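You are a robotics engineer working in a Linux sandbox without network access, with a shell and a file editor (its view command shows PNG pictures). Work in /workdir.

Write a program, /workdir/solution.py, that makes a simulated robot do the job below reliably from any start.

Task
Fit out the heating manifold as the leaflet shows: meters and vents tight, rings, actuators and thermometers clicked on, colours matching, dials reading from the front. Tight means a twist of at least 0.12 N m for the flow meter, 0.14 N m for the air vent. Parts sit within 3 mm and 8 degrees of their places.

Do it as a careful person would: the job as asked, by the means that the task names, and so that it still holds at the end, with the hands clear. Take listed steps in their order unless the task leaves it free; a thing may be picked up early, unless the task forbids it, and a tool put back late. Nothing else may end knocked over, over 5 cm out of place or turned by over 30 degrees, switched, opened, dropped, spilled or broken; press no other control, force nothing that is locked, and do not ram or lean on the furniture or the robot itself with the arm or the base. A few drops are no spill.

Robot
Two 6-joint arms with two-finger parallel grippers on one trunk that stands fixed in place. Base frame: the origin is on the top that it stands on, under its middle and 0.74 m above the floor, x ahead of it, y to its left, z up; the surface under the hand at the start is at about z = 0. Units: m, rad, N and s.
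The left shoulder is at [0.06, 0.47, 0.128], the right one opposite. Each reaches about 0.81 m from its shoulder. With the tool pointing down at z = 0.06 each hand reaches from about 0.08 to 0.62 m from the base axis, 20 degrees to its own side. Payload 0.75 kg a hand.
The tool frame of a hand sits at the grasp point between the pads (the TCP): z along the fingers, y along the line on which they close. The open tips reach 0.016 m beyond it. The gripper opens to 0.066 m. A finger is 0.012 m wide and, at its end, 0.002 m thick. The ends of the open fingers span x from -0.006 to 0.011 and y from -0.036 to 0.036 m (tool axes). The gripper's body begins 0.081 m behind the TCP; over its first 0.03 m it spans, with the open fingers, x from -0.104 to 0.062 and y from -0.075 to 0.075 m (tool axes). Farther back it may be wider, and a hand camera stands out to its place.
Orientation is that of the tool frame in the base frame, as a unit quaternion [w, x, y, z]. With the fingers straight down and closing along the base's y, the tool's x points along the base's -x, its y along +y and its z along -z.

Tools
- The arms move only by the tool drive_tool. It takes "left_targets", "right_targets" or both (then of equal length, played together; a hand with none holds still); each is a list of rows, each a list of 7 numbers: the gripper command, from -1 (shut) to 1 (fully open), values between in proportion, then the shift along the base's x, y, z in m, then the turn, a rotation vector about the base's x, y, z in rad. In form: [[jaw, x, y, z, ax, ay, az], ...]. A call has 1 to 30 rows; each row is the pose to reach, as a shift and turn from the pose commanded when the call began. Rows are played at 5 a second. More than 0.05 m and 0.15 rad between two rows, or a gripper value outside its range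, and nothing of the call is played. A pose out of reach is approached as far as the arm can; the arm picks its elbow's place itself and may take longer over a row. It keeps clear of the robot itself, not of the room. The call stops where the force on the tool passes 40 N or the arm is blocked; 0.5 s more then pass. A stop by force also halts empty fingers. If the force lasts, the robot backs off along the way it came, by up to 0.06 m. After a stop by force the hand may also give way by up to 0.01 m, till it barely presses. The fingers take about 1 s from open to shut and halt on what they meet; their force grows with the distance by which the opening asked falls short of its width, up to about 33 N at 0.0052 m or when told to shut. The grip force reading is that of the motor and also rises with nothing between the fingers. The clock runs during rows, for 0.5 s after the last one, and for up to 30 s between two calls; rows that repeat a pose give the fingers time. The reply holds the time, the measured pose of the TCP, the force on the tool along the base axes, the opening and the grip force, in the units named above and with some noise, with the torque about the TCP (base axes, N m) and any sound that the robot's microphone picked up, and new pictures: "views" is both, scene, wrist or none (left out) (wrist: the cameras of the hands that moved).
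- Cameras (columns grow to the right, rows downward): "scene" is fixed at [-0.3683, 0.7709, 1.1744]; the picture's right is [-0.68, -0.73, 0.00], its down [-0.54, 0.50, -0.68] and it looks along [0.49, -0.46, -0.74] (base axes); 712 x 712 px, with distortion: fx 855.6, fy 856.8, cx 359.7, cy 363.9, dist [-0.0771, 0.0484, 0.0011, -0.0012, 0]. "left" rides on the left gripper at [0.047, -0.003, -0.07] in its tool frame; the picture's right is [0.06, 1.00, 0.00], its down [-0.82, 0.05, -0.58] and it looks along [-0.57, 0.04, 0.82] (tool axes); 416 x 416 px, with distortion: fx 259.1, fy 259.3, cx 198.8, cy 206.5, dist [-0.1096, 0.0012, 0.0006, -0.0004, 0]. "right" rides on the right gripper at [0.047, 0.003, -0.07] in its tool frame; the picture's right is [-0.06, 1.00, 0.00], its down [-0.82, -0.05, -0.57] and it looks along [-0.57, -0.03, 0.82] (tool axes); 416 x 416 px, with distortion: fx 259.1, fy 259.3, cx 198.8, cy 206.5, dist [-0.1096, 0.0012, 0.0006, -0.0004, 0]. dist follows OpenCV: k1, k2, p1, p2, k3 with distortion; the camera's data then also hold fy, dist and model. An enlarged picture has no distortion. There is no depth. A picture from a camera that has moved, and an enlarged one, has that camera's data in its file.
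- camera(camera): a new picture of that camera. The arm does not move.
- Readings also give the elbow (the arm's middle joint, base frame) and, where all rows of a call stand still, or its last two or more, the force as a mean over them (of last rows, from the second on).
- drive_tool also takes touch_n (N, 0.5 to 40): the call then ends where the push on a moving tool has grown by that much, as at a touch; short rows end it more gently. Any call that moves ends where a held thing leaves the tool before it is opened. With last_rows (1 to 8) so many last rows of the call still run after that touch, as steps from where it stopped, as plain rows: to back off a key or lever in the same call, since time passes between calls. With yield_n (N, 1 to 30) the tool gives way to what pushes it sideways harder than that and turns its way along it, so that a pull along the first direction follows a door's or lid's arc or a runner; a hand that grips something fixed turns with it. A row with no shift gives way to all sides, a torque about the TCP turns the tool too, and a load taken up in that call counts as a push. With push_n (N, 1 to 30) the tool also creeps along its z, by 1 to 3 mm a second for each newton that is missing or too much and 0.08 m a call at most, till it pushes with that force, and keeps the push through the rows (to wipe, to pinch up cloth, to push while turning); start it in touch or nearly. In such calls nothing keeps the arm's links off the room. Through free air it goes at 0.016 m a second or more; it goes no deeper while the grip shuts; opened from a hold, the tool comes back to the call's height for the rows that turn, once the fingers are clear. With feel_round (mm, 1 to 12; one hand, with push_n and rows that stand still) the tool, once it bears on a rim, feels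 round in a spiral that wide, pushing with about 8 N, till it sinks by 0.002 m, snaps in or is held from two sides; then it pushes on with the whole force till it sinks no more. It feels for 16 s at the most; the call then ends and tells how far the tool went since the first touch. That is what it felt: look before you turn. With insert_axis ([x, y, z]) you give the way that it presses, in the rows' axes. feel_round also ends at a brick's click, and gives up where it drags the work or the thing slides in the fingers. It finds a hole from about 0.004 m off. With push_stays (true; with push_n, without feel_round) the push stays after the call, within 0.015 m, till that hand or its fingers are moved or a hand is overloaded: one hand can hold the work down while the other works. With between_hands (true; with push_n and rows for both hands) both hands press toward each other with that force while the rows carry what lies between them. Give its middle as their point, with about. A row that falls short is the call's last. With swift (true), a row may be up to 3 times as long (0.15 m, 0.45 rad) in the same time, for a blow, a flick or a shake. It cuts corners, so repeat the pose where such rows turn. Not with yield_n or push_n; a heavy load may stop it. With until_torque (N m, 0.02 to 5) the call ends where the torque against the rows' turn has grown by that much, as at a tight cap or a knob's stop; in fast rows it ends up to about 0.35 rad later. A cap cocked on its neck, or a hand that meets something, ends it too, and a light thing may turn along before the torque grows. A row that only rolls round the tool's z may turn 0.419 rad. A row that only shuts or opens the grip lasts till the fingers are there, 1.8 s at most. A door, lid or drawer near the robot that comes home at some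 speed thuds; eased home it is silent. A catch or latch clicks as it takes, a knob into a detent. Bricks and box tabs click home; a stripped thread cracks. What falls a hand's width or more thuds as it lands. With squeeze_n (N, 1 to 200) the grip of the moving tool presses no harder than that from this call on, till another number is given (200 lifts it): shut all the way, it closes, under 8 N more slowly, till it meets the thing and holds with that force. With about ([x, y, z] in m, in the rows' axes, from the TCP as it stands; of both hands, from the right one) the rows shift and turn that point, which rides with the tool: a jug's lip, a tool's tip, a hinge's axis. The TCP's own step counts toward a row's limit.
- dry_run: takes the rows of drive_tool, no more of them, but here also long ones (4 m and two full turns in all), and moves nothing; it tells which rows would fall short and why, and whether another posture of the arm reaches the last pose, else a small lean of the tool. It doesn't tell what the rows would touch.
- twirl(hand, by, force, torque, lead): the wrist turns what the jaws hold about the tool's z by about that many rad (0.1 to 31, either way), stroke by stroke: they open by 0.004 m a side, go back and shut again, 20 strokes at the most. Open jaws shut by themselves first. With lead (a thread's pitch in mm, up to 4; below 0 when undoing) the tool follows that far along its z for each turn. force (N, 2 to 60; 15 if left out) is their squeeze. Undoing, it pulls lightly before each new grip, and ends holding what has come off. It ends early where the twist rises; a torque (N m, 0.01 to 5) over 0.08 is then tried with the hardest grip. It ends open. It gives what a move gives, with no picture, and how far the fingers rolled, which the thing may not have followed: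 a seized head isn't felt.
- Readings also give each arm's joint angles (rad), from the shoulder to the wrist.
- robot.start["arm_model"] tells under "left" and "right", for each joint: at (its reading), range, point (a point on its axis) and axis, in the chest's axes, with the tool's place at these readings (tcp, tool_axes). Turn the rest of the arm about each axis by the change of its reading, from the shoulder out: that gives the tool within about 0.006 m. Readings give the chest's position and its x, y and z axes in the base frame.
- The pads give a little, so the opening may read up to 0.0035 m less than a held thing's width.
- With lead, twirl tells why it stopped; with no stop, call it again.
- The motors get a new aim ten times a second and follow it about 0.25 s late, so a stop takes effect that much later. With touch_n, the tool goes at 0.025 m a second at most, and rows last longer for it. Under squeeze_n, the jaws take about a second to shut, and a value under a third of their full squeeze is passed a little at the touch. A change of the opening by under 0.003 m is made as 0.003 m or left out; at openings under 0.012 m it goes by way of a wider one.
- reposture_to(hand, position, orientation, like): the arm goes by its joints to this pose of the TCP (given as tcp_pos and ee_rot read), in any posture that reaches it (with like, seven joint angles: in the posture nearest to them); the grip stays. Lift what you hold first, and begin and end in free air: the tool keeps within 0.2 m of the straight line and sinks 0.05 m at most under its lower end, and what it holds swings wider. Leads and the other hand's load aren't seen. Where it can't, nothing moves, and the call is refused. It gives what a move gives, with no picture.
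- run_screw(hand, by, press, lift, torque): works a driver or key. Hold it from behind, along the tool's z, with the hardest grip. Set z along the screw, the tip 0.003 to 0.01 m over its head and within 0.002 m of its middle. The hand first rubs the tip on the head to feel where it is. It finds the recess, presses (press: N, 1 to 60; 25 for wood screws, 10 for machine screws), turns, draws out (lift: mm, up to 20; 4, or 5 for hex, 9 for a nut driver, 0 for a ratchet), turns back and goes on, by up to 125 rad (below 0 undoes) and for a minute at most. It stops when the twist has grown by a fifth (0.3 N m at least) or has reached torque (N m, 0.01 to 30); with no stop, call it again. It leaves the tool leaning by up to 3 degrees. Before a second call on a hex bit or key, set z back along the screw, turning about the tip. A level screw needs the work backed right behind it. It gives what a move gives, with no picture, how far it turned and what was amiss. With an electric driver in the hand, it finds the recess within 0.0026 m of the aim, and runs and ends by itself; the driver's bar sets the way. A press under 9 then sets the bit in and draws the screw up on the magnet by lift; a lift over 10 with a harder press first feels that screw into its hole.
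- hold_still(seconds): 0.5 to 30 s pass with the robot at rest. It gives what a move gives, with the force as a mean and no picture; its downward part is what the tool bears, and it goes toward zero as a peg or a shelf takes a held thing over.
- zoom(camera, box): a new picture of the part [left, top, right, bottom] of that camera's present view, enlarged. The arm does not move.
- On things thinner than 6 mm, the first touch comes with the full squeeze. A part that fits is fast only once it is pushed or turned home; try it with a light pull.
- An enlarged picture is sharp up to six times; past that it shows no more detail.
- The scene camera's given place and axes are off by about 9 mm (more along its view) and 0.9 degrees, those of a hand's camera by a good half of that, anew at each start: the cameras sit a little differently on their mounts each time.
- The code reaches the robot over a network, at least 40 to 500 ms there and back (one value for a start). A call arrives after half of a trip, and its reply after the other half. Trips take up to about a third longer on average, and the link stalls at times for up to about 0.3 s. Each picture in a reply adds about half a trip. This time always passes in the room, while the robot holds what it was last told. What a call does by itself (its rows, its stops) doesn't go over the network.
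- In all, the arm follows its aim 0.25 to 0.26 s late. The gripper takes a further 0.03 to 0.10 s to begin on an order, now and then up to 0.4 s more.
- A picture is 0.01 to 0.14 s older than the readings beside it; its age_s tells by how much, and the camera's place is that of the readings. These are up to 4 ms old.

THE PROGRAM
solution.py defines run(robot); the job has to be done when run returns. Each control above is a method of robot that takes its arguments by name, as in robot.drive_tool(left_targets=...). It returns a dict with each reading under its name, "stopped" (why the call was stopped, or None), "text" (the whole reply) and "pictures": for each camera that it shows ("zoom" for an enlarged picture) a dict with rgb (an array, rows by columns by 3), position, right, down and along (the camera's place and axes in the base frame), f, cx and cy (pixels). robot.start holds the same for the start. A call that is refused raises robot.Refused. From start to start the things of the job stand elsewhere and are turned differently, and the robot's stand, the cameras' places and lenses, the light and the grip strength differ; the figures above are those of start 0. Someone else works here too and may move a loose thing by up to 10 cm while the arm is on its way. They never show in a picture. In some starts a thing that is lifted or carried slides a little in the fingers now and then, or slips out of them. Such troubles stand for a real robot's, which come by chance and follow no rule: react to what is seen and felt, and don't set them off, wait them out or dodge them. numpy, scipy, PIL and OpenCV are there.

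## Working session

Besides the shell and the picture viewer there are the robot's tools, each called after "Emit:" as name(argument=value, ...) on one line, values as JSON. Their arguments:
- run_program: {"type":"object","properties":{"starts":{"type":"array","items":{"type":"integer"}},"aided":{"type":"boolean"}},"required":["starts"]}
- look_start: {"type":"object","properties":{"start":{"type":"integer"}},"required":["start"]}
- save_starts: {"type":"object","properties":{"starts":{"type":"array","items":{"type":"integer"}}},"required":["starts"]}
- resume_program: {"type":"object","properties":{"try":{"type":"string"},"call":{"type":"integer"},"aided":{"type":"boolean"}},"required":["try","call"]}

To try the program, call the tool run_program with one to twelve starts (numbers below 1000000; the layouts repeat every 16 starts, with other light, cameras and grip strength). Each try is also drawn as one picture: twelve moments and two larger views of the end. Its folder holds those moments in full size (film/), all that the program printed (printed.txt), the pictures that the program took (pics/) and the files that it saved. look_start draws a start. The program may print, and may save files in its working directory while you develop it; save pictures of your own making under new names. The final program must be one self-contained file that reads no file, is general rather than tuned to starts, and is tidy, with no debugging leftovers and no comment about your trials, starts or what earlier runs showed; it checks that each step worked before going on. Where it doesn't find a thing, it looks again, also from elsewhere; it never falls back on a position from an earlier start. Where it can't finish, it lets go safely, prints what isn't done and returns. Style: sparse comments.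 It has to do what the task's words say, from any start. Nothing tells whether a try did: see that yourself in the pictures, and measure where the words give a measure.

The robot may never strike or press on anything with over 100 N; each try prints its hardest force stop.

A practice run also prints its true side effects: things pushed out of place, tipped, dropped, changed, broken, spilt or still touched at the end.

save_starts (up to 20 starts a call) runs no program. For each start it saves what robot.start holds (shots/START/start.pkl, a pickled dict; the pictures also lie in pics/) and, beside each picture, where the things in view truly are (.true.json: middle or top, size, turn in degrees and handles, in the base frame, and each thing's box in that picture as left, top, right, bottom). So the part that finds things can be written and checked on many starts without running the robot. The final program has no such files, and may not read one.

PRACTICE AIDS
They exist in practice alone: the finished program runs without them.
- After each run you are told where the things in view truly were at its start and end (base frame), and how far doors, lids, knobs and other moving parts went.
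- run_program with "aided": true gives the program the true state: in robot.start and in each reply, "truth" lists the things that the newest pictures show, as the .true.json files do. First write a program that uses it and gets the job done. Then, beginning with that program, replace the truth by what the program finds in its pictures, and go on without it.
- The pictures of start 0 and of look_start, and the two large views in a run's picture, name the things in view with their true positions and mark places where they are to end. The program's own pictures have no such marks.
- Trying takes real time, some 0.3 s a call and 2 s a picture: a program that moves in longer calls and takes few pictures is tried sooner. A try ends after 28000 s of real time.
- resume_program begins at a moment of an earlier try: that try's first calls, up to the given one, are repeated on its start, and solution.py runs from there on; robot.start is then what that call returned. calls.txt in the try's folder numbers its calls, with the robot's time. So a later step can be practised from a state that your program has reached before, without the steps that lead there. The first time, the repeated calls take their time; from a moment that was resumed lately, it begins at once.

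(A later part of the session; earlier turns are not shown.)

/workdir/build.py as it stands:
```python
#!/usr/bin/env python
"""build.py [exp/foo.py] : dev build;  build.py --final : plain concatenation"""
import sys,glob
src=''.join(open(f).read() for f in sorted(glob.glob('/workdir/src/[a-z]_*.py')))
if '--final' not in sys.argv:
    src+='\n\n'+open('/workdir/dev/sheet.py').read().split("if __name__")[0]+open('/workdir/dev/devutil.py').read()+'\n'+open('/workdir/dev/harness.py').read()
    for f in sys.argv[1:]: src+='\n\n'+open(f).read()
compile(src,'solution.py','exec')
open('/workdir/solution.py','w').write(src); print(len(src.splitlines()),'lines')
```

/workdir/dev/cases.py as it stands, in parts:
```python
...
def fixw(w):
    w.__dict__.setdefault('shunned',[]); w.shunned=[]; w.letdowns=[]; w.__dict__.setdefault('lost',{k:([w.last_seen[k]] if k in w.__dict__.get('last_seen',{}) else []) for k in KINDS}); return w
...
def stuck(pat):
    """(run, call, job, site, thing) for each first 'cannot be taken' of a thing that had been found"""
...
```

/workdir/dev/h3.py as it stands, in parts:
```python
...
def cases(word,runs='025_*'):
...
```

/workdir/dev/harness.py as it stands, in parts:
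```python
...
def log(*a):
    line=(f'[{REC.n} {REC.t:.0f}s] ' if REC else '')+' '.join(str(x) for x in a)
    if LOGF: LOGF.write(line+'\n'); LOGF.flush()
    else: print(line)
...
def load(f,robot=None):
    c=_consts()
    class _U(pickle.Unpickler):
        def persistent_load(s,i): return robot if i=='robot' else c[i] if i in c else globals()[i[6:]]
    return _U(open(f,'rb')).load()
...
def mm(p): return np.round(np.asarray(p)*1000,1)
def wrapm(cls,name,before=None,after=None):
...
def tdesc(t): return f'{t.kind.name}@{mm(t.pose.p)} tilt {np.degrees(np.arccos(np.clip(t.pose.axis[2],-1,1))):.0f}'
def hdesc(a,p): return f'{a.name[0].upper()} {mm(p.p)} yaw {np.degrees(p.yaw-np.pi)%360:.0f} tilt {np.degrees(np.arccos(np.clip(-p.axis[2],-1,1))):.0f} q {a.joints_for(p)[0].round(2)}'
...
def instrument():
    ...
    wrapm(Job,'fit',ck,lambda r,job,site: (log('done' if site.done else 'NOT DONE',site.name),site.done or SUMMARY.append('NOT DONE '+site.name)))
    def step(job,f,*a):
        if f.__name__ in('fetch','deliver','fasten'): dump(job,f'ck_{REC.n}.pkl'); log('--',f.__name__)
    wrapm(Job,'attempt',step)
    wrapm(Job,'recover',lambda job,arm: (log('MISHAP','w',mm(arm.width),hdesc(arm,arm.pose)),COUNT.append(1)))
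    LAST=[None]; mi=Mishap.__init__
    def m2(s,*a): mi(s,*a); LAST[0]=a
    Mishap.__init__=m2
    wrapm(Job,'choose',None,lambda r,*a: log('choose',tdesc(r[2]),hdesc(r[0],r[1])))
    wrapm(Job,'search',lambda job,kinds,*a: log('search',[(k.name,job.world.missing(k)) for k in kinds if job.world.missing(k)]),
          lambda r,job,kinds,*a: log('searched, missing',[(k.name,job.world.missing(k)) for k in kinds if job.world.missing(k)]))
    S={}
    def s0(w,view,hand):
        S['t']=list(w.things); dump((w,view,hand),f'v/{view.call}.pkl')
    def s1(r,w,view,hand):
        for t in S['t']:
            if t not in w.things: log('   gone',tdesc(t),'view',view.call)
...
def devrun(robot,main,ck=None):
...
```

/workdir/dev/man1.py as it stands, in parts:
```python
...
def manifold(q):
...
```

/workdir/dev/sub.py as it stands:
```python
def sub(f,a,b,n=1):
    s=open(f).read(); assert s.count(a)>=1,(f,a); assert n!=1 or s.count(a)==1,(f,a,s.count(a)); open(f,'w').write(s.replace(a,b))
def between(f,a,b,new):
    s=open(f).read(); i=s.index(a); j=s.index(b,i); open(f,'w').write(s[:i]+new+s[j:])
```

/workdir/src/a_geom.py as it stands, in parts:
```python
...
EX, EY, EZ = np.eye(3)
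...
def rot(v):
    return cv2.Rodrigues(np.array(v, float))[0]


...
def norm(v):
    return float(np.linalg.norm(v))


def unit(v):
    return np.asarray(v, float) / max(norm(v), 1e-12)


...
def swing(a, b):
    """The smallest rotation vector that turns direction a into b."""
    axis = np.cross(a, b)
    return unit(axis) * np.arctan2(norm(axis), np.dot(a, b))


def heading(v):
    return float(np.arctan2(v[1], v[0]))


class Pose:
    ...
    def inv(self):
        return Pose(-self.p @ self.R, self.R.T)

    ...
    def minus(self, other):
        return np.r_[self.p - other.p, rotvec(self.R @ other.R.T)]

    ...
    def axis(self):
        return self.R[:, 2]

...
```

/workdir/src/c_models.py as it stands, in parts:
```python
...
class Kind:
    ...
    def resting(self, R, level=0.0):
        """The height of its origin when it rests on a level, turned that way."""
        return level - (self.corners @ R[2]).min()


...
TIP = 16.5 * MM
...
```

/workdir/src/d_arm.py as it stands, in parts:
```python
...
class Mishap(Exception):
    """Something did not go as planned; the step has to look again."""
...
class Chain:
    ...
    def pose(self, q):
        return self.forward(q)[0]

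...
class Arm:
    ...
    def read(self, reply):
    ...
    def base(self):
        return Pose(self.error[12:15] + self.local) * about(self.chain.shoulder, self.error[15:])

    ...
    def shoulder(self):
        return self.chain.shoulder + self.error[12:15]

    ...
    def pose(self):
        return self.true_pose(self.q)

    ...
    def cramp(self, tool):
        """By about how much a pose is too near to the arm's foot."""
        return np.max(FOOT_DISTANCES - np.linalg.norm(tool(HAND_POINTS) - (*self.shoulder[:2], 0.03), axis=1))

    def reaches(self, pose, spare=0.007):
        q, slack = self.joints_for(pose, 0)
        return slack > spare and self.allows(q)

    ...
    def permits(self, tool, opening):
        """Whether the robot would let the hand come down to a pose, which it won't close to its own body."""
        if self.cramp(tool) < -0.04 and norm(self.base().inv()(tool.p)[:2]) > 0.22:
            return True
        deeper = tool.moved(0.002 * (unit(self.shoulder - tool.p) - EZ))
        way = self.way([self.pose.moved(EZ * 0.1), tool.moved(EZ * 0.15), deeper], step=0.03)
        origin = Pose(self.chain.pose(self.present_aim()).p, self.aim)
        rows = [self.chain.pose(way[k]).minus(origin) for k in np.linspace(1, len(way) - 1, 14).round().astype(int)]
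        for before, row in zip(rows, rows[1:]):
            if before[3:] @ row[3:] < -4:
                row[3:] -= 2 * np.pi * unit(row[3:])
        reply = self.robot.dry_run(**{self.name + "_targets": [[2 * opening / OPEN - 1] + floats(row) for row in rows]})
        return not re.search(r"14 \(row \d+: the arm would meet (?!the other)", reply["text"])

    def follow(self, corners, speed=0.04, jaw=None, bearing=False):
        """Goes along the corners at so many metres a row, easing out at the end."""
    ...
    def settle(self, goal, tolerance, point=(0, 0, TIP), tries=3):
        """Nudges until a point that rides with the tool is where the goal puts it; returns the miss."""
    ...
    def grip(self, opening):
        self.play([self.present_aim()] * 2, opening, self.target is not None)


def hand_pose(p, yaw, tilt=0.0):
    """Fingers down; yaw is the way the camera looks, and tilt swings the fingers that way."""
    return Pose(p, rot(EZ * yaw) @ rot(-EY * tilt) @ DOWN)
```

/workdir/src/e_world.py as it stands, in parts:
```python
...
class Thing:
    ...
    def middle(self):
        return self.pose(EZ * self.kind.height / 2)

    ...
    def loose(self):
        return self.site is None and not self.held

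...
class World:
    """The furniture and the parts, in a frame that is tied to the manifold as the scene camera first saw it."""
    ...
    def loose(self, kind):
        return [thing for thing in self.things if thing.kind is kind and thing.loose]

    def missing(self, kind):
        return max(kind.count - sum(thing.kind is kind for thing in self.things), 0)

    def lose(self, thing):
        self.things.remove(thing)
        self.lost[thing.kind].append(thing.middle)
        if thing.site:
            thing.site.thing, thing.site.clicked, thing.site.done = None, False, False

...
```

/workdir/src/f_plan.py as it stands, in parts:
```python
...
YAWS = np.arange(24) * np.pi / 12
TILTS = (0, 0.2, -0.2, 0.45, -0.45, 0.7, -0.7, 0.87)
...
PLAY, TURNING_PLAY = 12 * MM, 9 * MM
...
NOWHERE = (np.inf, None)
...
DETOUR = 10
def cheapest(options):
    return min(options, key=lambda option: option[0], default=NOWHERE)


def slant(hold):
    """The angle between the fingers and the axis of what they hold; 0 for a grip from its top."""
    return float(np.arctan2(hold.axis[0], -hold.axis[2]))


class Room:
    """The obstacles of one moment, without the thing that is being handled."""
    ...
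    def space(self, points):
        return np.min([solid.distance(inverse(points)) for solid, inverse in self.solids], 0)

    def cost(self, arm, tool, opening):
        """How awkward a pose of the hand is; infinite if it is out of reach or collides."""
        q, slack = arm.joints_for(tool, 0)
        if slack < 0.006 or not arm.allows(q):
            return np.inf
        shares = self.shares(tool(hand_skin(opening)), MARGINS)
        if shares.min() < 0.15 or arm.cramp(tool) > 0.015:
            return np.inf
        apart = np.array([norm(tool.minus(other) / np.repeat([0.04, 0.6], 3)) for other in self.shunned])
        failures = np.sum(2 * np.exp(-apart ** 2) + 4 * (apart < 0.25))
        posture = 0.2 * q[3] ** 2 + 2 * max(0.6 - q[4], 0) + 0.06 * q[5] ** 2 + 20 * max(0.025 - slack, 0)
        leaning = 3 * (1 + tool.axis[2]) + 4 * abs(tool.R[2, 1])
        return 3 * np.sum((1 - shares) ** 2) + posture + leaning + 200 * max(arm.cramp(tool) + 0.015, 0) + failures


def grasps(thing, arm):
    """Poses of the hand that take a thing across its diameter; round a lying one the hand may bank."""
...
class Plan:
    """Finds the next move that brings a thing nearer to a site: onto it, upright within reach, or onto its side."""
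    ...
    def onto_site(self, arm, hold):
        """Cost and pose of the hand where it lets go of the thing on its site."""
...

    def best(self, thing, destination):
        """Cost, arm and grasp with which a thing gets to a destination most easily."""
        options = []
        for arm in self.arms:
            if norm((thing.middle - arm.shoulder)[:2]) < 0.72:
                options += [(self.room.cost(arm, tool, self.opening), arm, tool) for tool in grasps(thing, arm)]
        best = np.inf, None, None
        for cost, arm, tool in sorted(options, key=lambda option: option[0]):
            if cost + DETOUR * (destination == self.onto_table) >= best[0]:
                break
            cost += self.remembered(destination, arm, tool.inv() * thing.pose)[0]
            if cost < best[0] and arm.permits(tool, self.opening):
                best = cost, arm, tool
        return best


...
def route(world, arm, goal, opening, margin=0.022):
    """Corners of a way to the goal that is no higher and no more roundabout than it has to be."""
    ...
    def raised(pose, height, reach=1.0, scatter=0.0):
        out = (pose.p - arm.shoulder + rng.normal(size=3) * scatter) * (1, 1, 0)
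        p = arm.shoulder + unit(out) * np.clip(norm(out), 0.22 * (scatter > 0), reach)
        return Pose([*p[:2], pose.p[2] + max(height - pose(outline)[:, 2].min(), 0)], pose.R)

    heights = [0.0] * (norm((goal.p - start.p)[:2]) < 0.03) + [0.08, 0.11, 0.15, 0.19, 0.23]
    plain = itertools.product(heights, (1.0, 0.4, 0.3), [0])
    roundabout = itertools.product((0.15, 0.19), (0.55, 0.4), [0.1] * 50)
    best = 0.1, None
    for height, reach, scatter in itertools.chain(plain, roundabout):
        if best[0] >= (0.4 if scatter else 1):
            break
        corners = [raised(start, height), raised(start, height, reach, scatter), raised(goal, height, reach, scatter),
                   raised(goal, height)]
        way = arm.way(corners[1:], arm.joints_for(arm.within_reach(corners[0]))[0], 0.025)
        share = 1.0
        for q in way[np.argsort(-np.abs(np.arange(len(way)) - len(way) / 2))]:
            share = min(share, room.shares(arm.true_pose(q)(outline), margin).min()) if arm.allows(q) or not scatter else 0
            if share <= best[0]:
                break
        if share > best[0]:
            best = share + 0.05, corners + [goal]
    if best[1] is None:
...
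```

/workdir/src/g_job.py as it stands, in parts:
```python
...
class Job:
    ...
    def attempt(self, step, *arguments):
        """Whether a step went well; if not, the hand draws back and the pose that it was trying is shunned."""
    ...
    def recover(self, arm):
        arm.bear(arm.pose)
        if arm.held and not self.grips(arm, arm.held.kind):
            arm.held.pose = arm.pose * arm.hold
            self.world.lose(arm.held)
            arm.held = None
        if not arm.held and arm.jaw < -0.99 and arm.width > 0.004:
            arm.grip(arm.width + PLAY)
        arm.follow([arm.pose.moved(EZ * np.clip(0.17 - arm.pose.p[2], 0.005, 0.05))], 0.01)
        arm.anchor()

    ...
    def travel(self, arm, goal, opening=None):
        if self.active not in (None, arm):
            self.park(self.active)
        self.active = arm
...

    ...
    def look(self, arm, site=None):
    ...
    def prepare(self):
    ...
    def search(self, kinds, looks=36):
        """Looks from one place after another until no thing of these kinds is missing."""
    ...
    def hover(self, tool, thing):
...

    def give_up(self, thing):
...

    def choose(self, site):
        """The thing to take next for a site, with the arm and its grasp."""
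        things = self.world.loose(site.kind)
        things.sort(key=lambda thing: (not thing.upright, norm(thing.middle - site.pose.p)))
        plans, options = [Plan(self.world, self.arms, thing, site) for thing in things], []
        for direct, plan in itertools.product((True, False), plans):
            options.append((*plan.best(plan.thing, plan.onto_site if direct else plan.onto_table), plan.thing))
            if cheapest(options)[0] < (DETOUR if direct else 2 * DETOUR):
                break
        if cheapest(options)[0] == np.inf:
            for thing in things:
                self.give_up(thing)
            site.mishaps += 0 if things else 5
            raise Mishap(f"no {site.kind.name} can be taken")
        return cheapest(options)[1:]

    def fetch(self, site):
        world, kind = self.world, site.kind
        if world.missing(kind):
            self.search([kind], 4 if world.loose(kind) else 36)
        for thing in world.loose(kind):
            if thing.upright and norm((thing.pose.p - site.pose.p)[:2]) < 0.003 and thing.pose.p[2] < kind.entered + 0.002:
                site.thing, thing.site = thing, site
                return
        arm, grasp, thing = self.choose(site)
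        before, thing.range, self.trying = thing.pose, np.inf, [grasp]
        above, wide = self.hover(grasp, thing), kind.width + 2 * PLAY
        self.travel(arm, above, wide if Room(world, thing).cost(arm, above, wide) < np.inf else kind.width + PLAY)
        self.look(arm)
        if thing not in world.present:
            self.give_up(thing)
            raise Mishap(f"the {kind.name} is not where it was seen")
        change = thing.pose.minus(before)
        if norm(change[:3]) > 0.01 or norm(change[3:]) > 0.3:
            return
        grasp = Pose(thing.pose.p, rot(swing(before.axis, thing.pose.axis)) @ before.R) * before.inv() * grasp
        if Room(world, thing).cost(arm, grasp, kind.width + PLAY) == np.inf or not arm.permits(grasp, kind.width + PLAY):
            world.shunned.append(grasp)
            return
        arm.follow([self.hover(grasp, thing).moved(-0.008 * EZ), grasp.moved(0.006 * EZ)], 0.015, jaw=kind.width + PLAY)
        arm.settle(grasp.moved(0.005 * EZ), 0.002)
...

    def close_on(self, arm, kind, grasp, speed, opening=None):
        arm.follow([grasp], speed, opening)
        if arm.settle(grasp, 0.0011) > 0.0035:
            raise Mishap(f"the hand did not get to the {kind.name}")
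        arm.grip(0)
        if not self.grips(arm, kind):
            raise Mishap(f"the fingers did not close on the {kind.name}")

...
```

View /workdir/v/a.png

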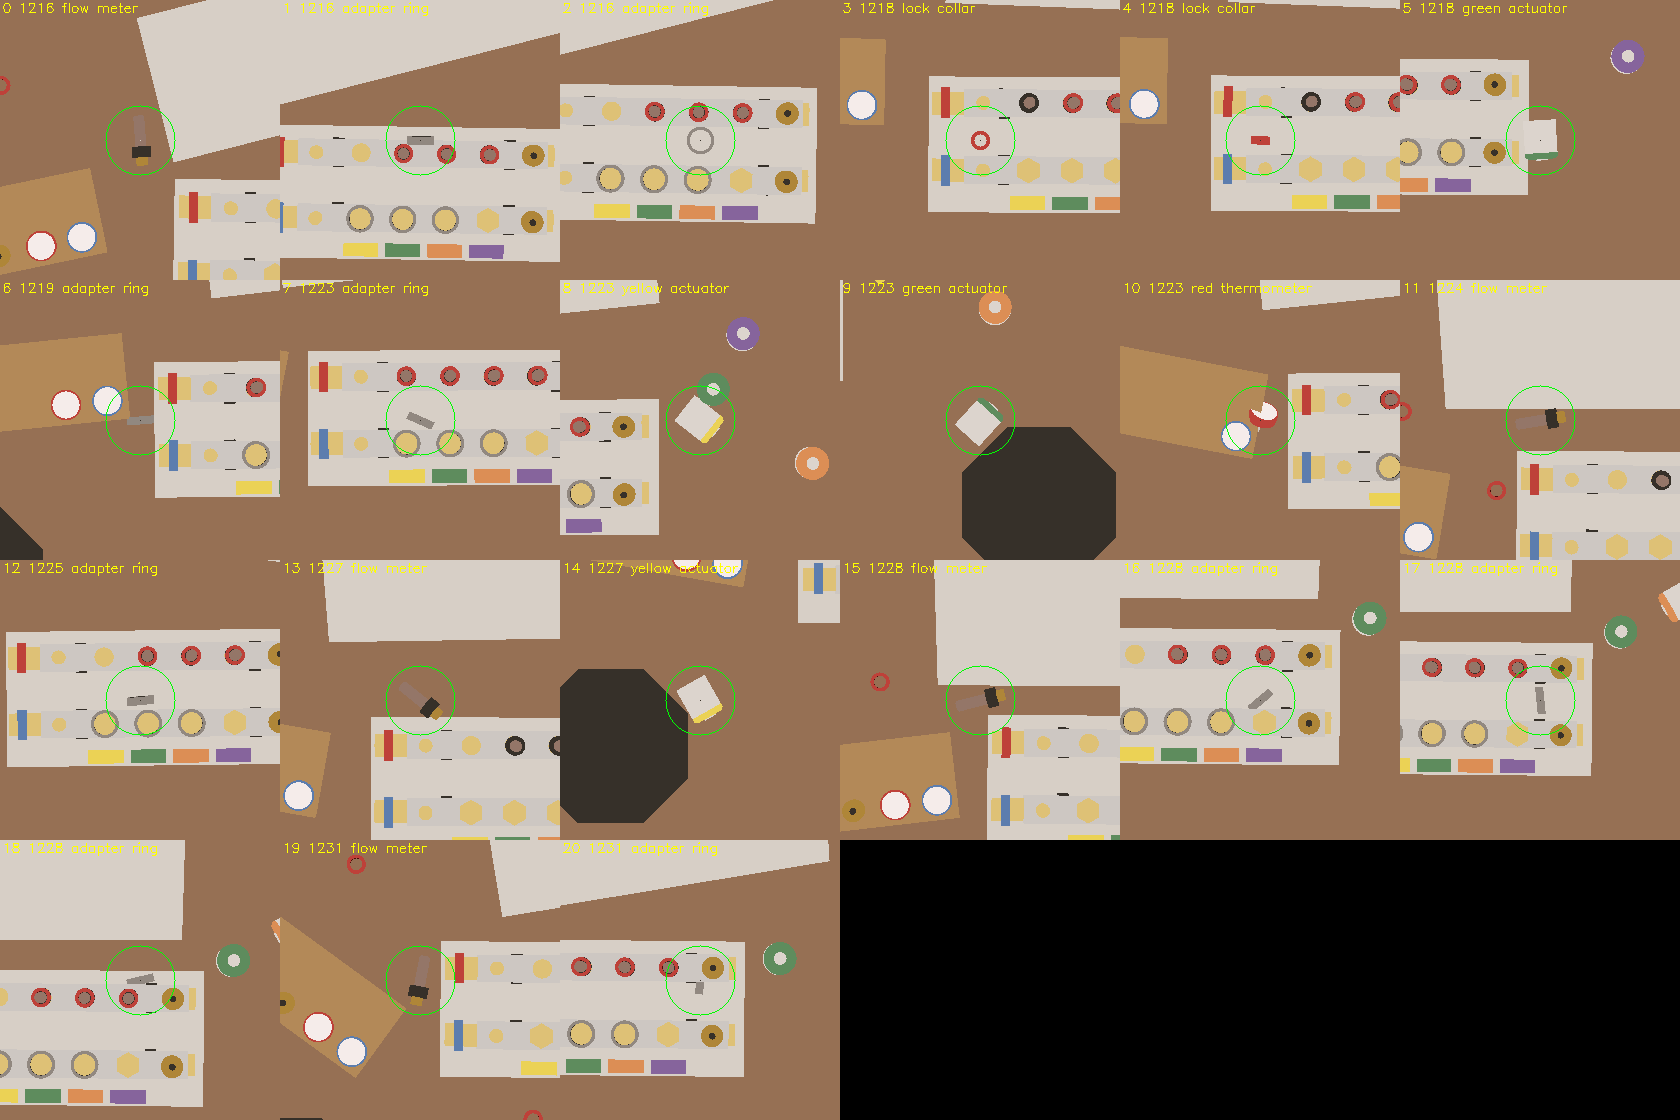

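```bash
cd /workdir; export OMP_NUM_THREADS=1 OPENBLAS_NUM_THREADS=1; python - <<'E'
exec(open('/workdir/dev/sub.py').read())
sub('/workdir/src/d_arm.py','''    def reaches(self, pose, spare=0.007):
''','''    def passes_trunk(self, tool):
        out, trunk = (tool.p - self.shoulder)[:2], -self.chain.shoulder[:2]
        return 0 < out @ trunk < out @ out and norm(trunk - out * (out @ trunk) / (out @ out)) < 0.11

    def reaches(self, pose, spare=0.007):
''')
sub('/workdir/src/f_plan.py','''        return 3 * np.sum((1 - shares) ** 2) + posture + leaning + 200 * max(arm.cramp(tool) + 0.015, 0) + failures
''','''        crowding = 200 * max(arm.cramp(tool) + 0.015, 0) + 1.5 * DETOUR * arm.passes_trunk(tool)
        return 3 * np.sum((1 - shares) ** 2) + posture + leaning + crowding + failures
''')
sub('/workdir/src/f_plan.py','''        corners = [raised(start, height), raised(start, height, reach, scatter), raised(goal, height, reach, scatter),
                   raised(goal, height)]
''','''        first, last = height - scatter * rng.uniform(0, 1.3, 2)
        corners = [raised(start, first), raised(start, height, reach, scatter), raised(goal, height, reach, scatter),
                   raised(goal, last)]
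''')
E
cat > dev/k16.py <<'E'
exec(open('/workdir/dev/cases.py').read())
r='039_start1222'
for c in (1100,1103,1109,1124):
    job=load(f'runs/{r}/ck_{c}.pkl'); w=fixw(job.world); arm=job.active
    site=next(s for s in w.sites if not s.done); kind=site.kind
    plan=Plan(w,job.arms,arm.held,site); cost,tool=plan.onto_site(arm,arm.hold); goal=tool*arm.hold
    above=Pose([*goal.p[:2],kind.rim],goal.R).moved(EZ*0.016)*arm.hold.inv()
    t=time.time()
    try: print(c,[mm(p.p) for p in route(w,arm,above,arm.width)],time.time()-t)
    except Mishap as e: print(c,e)
job=load(f'runs/{r}/ck_1086.pkl'); w=fixw(job.world); site=next(s for s in w.sites if not s.done)
a,g,t=job.choose(site); print(hdesc(a,g))
E
python dev/k16.py
cat > dev/k17.py <<'E'
exec(open('/workdir/dev/cases.py').read())
def shove(w,arms,thing):
    kind=thing.kind; room,whole=Room(w,thing),Room(w); options=[]
    for sense,length in itertools.product((1,-1),(0.04,0.08)):
        way=sense*unit(thing.pose.axis*(1,1,0))
        moved=Thing(kind,thing.pose.moved(way*length))
        sp=min(room.space(thing.pose.moved(way*length*k/4)(kind.corners)).min() for k in range(1,5))
        after=min(room.cost(a,g,kind.width+PLAY) for a in arms for g in grasps(moved,a))
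        behind=thing.middle-way*(kind.height/2+0.012); behind[2]=thing.middle[2]*0.7
        o=[]
        for arm,yaw,tilt in itertools.product(arms,YAWS,TILTS):
            tool=hand_pose(behind,yaw,tilt); tool.p-=tool.axis*TIP
            c=whole.cost(arm,tool,0)
            if c<np.inf: o.append((c+room.cost(arm,tool.moved(way*(length+0.008)),0),arm,tool))
        b=cheapest(o)
        print('    ',sense,length,'space %.0f after %.1f hand %.1f'%(sp*1000,after,b[0]),hdesc(*b[1:]).split(' q')[0] if b[0]<np.inf else '', 'OK' if sp>-0.003 and after+b[0]<np.inf else '')
for pat in ('039','029','03[0-3]'):
  for r,n,job,site,t in stuck(pat):
    if t.kind.height<0.04 or abs(t.pose.axis[2])>0.3: continue
    print(r,n,tdesc(t),flush=True); shove(job.world,job.arms,t)
E
python dev/k17.py 2>&1 | cut -c1-160
```

```text
1100 [array([  71. , -138.8,   95.8]), array([320.2,  10.7, 192.5]), array([ 71.9, 213.1, 192.2]), array([205.7, 310.7, 132.2]), array([205.7, 310.7, 132.2])] 5.305689334869385
1103 [array([  70.5, -141.1,  103.6]), array([318.9,  10. , 193.2]), array([ 71.9, 213.1, 192.2]), array([205.7, 310.7, 132.2]), array([205.7, 310.7, 132.2])] 5.258098363876343
1109 [array([  70.5, -139.7,  164.3]), array([319.5,  10.4, 194.4]), array([ 71.9, 213.1, 192.2]), array([205.7, 310.7, 132.2]), array([205.7, 310.7, 132.2])] 5.127847909927368
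1124 no free way
R [  70.1 -143.3   44.5] yaw 75 tilt 0 q [1.44 0.04 2.18 0.02 0.96 0.12]
039_start1216 458 flow meter@[430.2 331.6  13.8] tilt 94
     1 0.04 space 13 after inf hand 4.3 L [416.3 337.6  23. ] yaw 105 tilt 26 
     1 0.08 space 6 after inf hand 5.3 L [416.3 337.6  23. ] yaw 105 tilt 26 
     -1 0.04 space 22 after 3.7 hand 5.2 L [504.  344.4  23. ] yaw 105 tilt 26 OK
     -1 0.08 space 23 after 6.6 hand 5.2 L [504.  344.4  23. ] yaw 105 tilt 26 OK
039_start1218 2462 green actuator@[ 307.8 -202.7   21. ] tilt 90
     1 0.04 space 2 after 0.6 hand 2.4 R [ 321.6 -208.9   29.5] yaw 105 tilt 26 OK
     1 0.08 space 2 after 0.3 hand 2.3 R [ 323.3 -208.2   29.5] yaw 120 tilt 26 OK
     -1 0.04 space 2 after 5.1 hand 2.1 R [ 240.3 -212.9   29.5] yaw 60 tilt 26 OK
     -1 0.08 space 2 after inf hand 2.1 R [ 242.  -213.6   29.5] yaw 75 tilt 26 
039_start1223 2015 yellow actuator@[ 381.  -233.2   20.8] tilt 90
     1 0.04 space -0 after 0.1 hand 10.2 R [ 391.6 -224.6   30.8] yaw 165 tilt 11 OK
     1 0.08 space 0 after 0.0 hand 5.7 R [ 395.6 -223.8   29.4] yaw 180 tilt 26 OK
     -1 0.04 space -1 after inf hand 2.1 R [ 335.3 -287.2   29.4] yaw 30 tilt 26 
     -1 0.08 space 1 after 2.4 hand 3.1 R [ 341.5 -286.8   30.8] yaw 90 tilt 11 OK
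039_start1223 3081 green actuator@[ 146.6 -360.4   21. ] tilt 90
     1 0.04 space 9 after 3.8 hand 5.2 R [ 140.5 -342.1   27.4] yaw 255 tilt 40 OK
     1 0.08 space 9 after 0.2 hand 4.0 R [ 140.5 -342.1   27.4] yaw 255 tilt 40 OK
     -1 0.04 space 7 after inf hand 5.9 R [ 199.  -398.5   29.6] yaw 45 tilt 26 
     -1 0.08 space 7 after 6.8 hand 6.4 R [ 199.  -398.5   29.6] yaw 45 tilt 26 OK
039_start1224 418 flow meter@[435.9 211.4  13.9] tilt 94
     1 0.04 space 3 after inf hand inf  
     1 0.08 space 5 after 2.1 hand inf  
     -1 0.04 space -4 after inf hand 4.0 L [420.2 287.1  24.4] yaw 165 tilt 11 
     -1 0.08 space -8 after inf hand inf  
039_start1227 451 flow meter@[402.2 141.5  13.6] tilt 94
     1 0.04 space 4 after 2.3 hand inf  
     1 0.08 space 2 after 4.9 hand inf  
     -1 0.04 space -5 after inf hand 1.2 L [450.  200.5  24.5] yaw 195 tilt 0 
     -1 0.08 space -6 after inf hand inf  
039_start1227 2292 yellow actuator@[148.5 369.1  21. ] tilt 90
     1 0.04 space 7 after 5.2 hand 8.9 L [169.2 372.2  27.3] yaw 165 tilt 40 OK
     1 0.08 space 7 after 0.4 hand 9.3 L [165.1 371.4  29.6] yaw 330 tilt 26 OK
     -1 0.04 space 7 after 7.9 hand 4.2 L [ 92.8 326.8  27.3] yaw 270 tilt 40 OK
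     -1 0.08 space 7 after 4.6 hand 4.8 L [ 92.8 326.8  27.3] yaw 270 tilt 40 OK
039_start1228 490 flow meter@[421.5 108.8  13.9] tilt 94
     1 0.04 space 6 after 3.8 hand inf  
     1 0.08 space 9 after inf hand inf  
     -1 0.04 space -4 after inf hand 2.2 L [400.8 189.3  23. ] yaw 285 tilt 26 
     -1 0.08 space -11 after inf hand 12.5 L [399.1 188.6  23. ] yaw 120 tilt 26 
039_start1231 310 flow meter@[318.7 275.2  13.9] tilt 94
     1 0.04 space 8 after 6.3 hand 1.5 L [303.7 278.3  24.3] yaw 345 tilt 11 OK
     1 0.08 space 7 after 3.9 hand 2.1 L [306.8 277.5  24.7] yaw 60 tilt 0 OK
     -1 0.04 space 0 after inf hand 0.4 L [393.3 264.4  24.3] yaw 270 tilt 11 
     -1 0.08 space 0 after 1.9 hand 2.1 L [393.3 261.1  24.7] yaw 60 tilt 0 OK
Traceback (most recent call last):
  File "/workdir/dev/k17.py", line 18, in <module>
    for r,n,job,site,t in stuck(pat):
                          ~~~~~^^^^^
  File "<string>", line 20, in stuck
  File "/workdir/src/e_world.py", line 246, in survey
    guesses += self.guesses(view, self.bodies(doubted) + hand)
               ~~~~~~~~~~~~^^^^^^^^^^^^^^^^^^^^^^^^^^^^^^^^^^^
  File "/workdir/src/e_world.py", line 302, in guesses
    for kind, (stuff, height) in [(kind, mark) for kind in kinds for mark in kind.marks[:2 if self.lost[kind] else 1]]:
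                                                                                              ^^^^^^^^^
AttributeError: 'World' object has no attribute 'lost'. Did you mean: 'lose'?
```

```bash
cd /workdir; export OMP_NUM_THREADS=1 OPENBLAS_NUM_THREADS=1; python - <<'E'
exec(open('/workdir/dev/sub.py').read())
sub('/workdir/src/f_plan.py','''    def best(self, thing, destination):
''','''    def shove(self, whole_room):
        """Cost, arm, pose and way with which shut fingers push a lying thing lengthways to where it can be taken."""
        thing, kind, options = self.thing, self.kind, []
        rolled = kind.height > kind.width and abs(thing.pose.axis[2]) < 0.3
        for length in (0.04, -0.04, 0.08, -0.08) * bool(rolled):
            way = length * unit(thing.pose.axis * (1, 1, 0))
            swept = np.concatenate([thing.pose(kind.corners) + way * k / 4 for k in range(1, 5)])
            freed = Thing(kind, thing.pose.moved(way))
            taking = min(self.room.cost(arm, tool, self.opening) for arm in self.arms for tool in grasps(freed, arm))
            if taking == np.inf or self.room.space(swept).min() < -0.003:
                continue
            behind = thing.middle - unit(way) * (kind.height / 2 + 0.012) - EZ * 0.15 * kind.width
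            way += unit(way) * 0.008
            for arm, yaw, tilt in itertools.product(self.arms, YAWS, TILTS):
                tool = hand_pose(behind, yaw, tilt) * Pose(-EZ * TIP)
                pushing = whole_room.cost(arm, tool, 0) + self.room.cost(arm, tool.moved(way), 0)
                options += [(taking + pushing, arm, tool, way)] * bool(pushing < np.inf)
        options.sort(key=lambda option: option[0])
        return next((option for option in options[:30] if option[1].permits(option[2], 0)), NOWHERE)

    def best(self, thing, destination):
''')
between('/workdir/src/g_job.py','''    def choose(self, site):''','''    def close_on(''','''    def choose(self, site):
        """Cost, arm, grasp and thing to take next for a site."""
        things = self.world.loose(site.kind)
        things.sort(key=lambda thing: (not thing.upright, norm(thing.middle - site.pose.p)))
        plans, options = [Plan(self.world, self.arms, thing, site) for thing in things], []
        for direct, plan in itertools.product((True, False), plans):
            options.append((*plan.best(plan.thing, plan.onto_site if direct else plan.onto_table), plan.thing))
            if cheapest(options)[0] < (DETOUR if direct else 2 * DETOUR):
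                break
        return cheapest(options)

    def approach(self, arm, tool, thing, opening):
        """Looks at a thing from above; gives the pose of the hand as that corrects it, or None if it no longer suits."""
        world = self.world
        before, thing.range, self.trying = thing.pose, np.inf, [tool]
        above, wide = self.hover(tool, thing), thing.kind.width + 2 * PLAY
        self.travel(arm, above, wide if Room(world, thing).cost(arm, above, wide) < np.inf else opening)
        self.look(arm)
        if thing not in world.present:
            self.give_up(thing)
            raise Mishap(f"the {thing.kind.name} is not where it was seen")
        change = thing.pose.minus(before)
        if norm(change[:3]) < 0.01 and norm(change[3:]) < 0.3:
            tool = Pose(thing.pose.p, rot(swing(before.axis, thing.pose.axis)) @ before.R) * before.inv() * tool
            if Room(world, thing).cost(arm, tool, opening) < np.inf and arm.permits(tool, opening):
                return tool
            world.shunned.append(tool)
        return None

    def fetch(self, site):
        world, kind = self.world, site.kind
        if world.missing(kind):
            self.search([kind], 4 if world.loose(kind) else 36)
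        for thing in world.loose(kind):
            if thing.upright and norm((thing.pose.p - site.pose.p)[:2]) < 0.003 and thing.pose.p[2] < kind.entered + 0.002:
                site.thing, thing.site = thing, site
                return
        cost, *choice = self.choose(site)
        if cost == np.inf:
            return self.dislodge(site)
        arm, grasp, thing = choice
        grasp = self.approach(arm, grasp, thing, kind.width + PLAY)
        if grasp is None:
            return
        arm.follow([self.hover(grasp, thing).moved(-0.008 * EZ), grasp.moved(0.006 * EZ)], 0.015, jaw=kind.width + PLAY)
        arm.settle(grasp.moved(0.005 * EZ), 0.002)
        self.close_on(arm, kind, grasp, 0.004)
        arm.held, arm.hold, thing.held, self.trying = thing, arm.pose.inv() * thing.pose, True, []
        arm.hold.p -= EY * arm.hold(EZ * kind.grip)[1]
        arm.follow([arm.pose.moved(EZ * (kind.stem + 0.012))], 0.01)

    def dislodge(self, site):
        """Pushes a thing out of a corner in which it can't be taken; failing that, gives it up."""
        world, things = self.world, self.world.loose(site.kind)
        cost, *choice = cheapest((*Plan(world, self.arms, thing, site).shove(Room(world)), thing) for thing in things)
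        if cost == np.inf:
            for thing in things:
                self.give_up(thing)
            site.mishaps += 0 if things else 5
            raise Mishap(f"no {site.kind.name} can be taken")
        arm, tool, way, thing = choice
        site.mishaps += 1
        tool = self.approach(arm, tool, thing, 0)
        if tool is not None:
            arm.grip(0)
            arm.follow([tool], 0.01)
            arm.follow([tool.moved(way)], 0.005)
            thing.pose, thing.range = thing.pose.moved(way), np.inf
            arm.follow([self.hover(tool.moved(0.9 * way), thing)], 0.012)
            arm.grip(site.kind.width + PLAY)
            self.look(arm)

''')
sub('/workdir/src/g_job.py','''        arm.follow([arm.pose.moved(EZ * np.clip(0.17 - arm.pose.p[2], 0.005, 0.05))], 0.01)
''','''        rise = np.clip(0.17 - arm.pose.p[2], 0.005, 0.05)
        arm.follow([arm.pose.moved(EZ * rise + EX * 0.02 * (rise < 0.02 and arm.near_trunk(arm.pose)))], 0.01)
''')
sub('/workdir/src/d_arm.py','''    def passes_trunk(self, tool):
''','''    def near_trunk(self, tool):
        return norm(self.base().inv()(tool.p)[:2]) < 0.22

    def passes_trunk(self, tool):
''')
sub('/workdir/src/d_arm.py','''and norm(self.base().inv()(tool.p)[:2]) > 0.22:''','''and not self.near_trunk(tool):''')
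sub('/workdir/dev/harness.py',"lambda r,*a: log('choose',tdesc(r[2]),hdesc(r[0],r[1])))","lambda r,*a: log('choose',tdesc(r[3]),hdesc(r[1],r[2]),'cost %.1f'%r[0]) if r[0]<np.inf else log('nothing to choose'))\n    wrapm(Plan,'shove',None,lambda r,p,*a: log('SHOVE',tdesc(p.thing),*((hdesc(r[1],r[2]),mm(r[3]),'cost %.1f'%r[0]) if r[0]<np.inf else ['impossible'])))")
E
cat > dev/k17.py <<'E'
exec(open('/workdir/dev/cases.py').read())
for r,n,job,site,t in stuck('039'):
    t0=time.time(); x=Plan(job.world,job.arms,t,site).shove(Room(job.world))
    print(r,n,tdesc(t),*((hdesc(x[1],x[2]),mm(x[3]),'cost %.1f'%x[0]) if x[0]<np.inf else ['impossible']),round(time.time()-t0,1),flush=True)
E
python dev/k17.py | grep -v "ring\|collar"
```

```text
039_start1216 458 flow meter@[430.2 331.6  13.8] tilt 94 L [504.  344.4  22.7] yaw 105 tilt 26 q [0.15 0.35 1.89 0.58 0.76 1.57] [-47.9  -3.7   0. ] cost 8.9 1.3
039_start1218 2462 green actuator@[ 307.8 -202.7   21. ] tilt 90 R [ 323.3 -208.2   29.5] yaw 120 tilt 26 q [ 0.61  0.3   1.95  0.54  0.96 -1.84] [-87.8  -5.5   0. ] cost 2.6 2.9
039_start1223 2015 yellow actuator@[ 381.  -233.2   20.8] tilt 90 R [ 341.5 -286.8   30.7] yaw 90 tilt 11 q [ 0.41  0.07  2.22  0.3   0.8  -1.35] [54.4 69.2 -0. ] cost 5.5 2.4
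039_start1223 3081 green actuator@[ 146.6 -360.4   21. ] tilt 90 R [ 140.5 -342.1   27.4] yaw 255 tilt 40 q [ 1.11  0.08  2.43 -0.08  1.33  3.  ] [ 65.  -59.3   0. ] cost 4.2 1.5
039_start1223 4210 red thermometer@[317.4 230.3   2.4] tilt 52 impossible 0.0
039_start1224 418 flow meter@[435.9 211.4  13.9] tilt 94 impossible 1.0
039_start1227 451 flow meter@[402.2 141.5  13.6] tilt 94 impossible 1.8
039_start1227 2292 yellow actuator@[148.5 369.1  21. ] tilt 90 L [ 92.8 326.8  27.3] yaw 270 tilt 40 q [ 1.47  0.12  2.38 -0.02  1.36 -0.05] [76.5 43.4 -0. ] cost 9.4 1.8
039_start1228 490 flow meter@[421.5 108.8  13.9] tilt 94 impossible 0.9
039_start1231 310 flow meter@[318.7 275.2  13.9] tilt 94 L [393.3 261.1  24.4] yaw 60 tilt 0 q [0.49 0.23 1.99 0.04 0.9  1.6 ] [-86.5  16.4   0. ] cost 4.1 2.1
```

```bash
cd /workdir; python - <<'E'
exec(open('/workdir/dev/sub.py').read())
sub('/workdir/src/g_job.py','''            arm.follow([self.hover(tool.moved(0.9 * way), thing)], 0.012)
''','''            clear = tool.moved(way - 0.012 * unit(way))
            arm.follow([clear, self.hover(clear, thing)], 0.012)
''')
E
cat > exp/corner.py <<'E'
def corner(job):
    job.prepare(); w=job.world; rng=np.random.default_rng(int(job.arms[0].reading.p[0]*1e6))
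    def get(site,upright):
        site.mishaps,w.shunned,w.letdowns=0,[],[]
        for k in range(14):
            a=job.active
            if a.held and (not upright or abs(slant(a.hold))<0.5): return True
            site.mishaps+=not (job.attempt(job.deliver,site,True) if a.held else job.attempt(job.fetch,site))
            if site.mishaps>5: break
        return bool(job.active.held)
    def topple(site):
        a=job.active; t=a.held; room=Room(w,t); k=t.kind
        for _ in range(20000):
            p=a.shoulder*(1,1,0)+rot(EZ*rng.uniform(-1.7,1.7))@(rng.uniform(0.12,0.45),0,0.003)
            s=room.space(np.array([p,p+EX*0.001,p+EY*0.001]))
            if not k.width/2-0.004<s[0]<k.width/2+0.003 or p[0]>w.manifold.p[0]+0.04 or p[0]<0.1: continue
            along=unit([-(s[2]-s[0]),s[1]-s[0],0])*rng.choice([-1,1])
            for z in (0.004,0.012,0.02):
                for yaw in (0,np.pi):
                    tool=hand_pose(p,heading(along)+yaw,0.8*(1 if yaw else -1)); R=(tool*a.hold).R
                    tool=Pose(np.r_[(p-along*k.height*0.3)[:2],k.resting(R)+z],R)*a.hold.inv()
                    if room.cost(a,tool,k.width+PLAY)<8 and room.space((tool*a.hold)(k.corners)).min()>0.001 and a.permits(tool,k.width+PLAY):
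                        job.travel(a,tool.moved(EZ*0.03)); a.follow([tool],0.01); log('DROP',tdesc(Thing(k,a.pose*a.hold)))
                        a.grip(k.width+PLAY); a.grip(k.width+PLAY); t.pose=a.pose*a.hold; w.lose(t); a.held=None
                        a.follow([a.pose.moved(EZ*0.06)],0.015); return
        raise Mishap('no corner')
    sites=[s for s in w.sites if 'actuator' in s.name]; sites=sites[:3]+[w.sites[0],w.sites[4]]
    for site in sites:
        if get(site,True) and job.attempt(topple,site):
            others=[t for t in w.loose(site.kind)]; loose=World.loose
            World.loose=lambda w,kind: [x for x in loose(w,kind) if x not in others]
            ok=get(site,False); World.loose=loose
            log('done' if ok else 'NOT DONE',site.name); SUMMARY.append('ok' if ok else 'FAIL')
        for k in range(3):
            if job.active.held: job.attempt(job.deliver,site,True)
    job.attempt(job.park,job.active)
def run(robot): devrun(robot,corner)
E
python build.py exp/corner.py
```

```text
2376 lines
```

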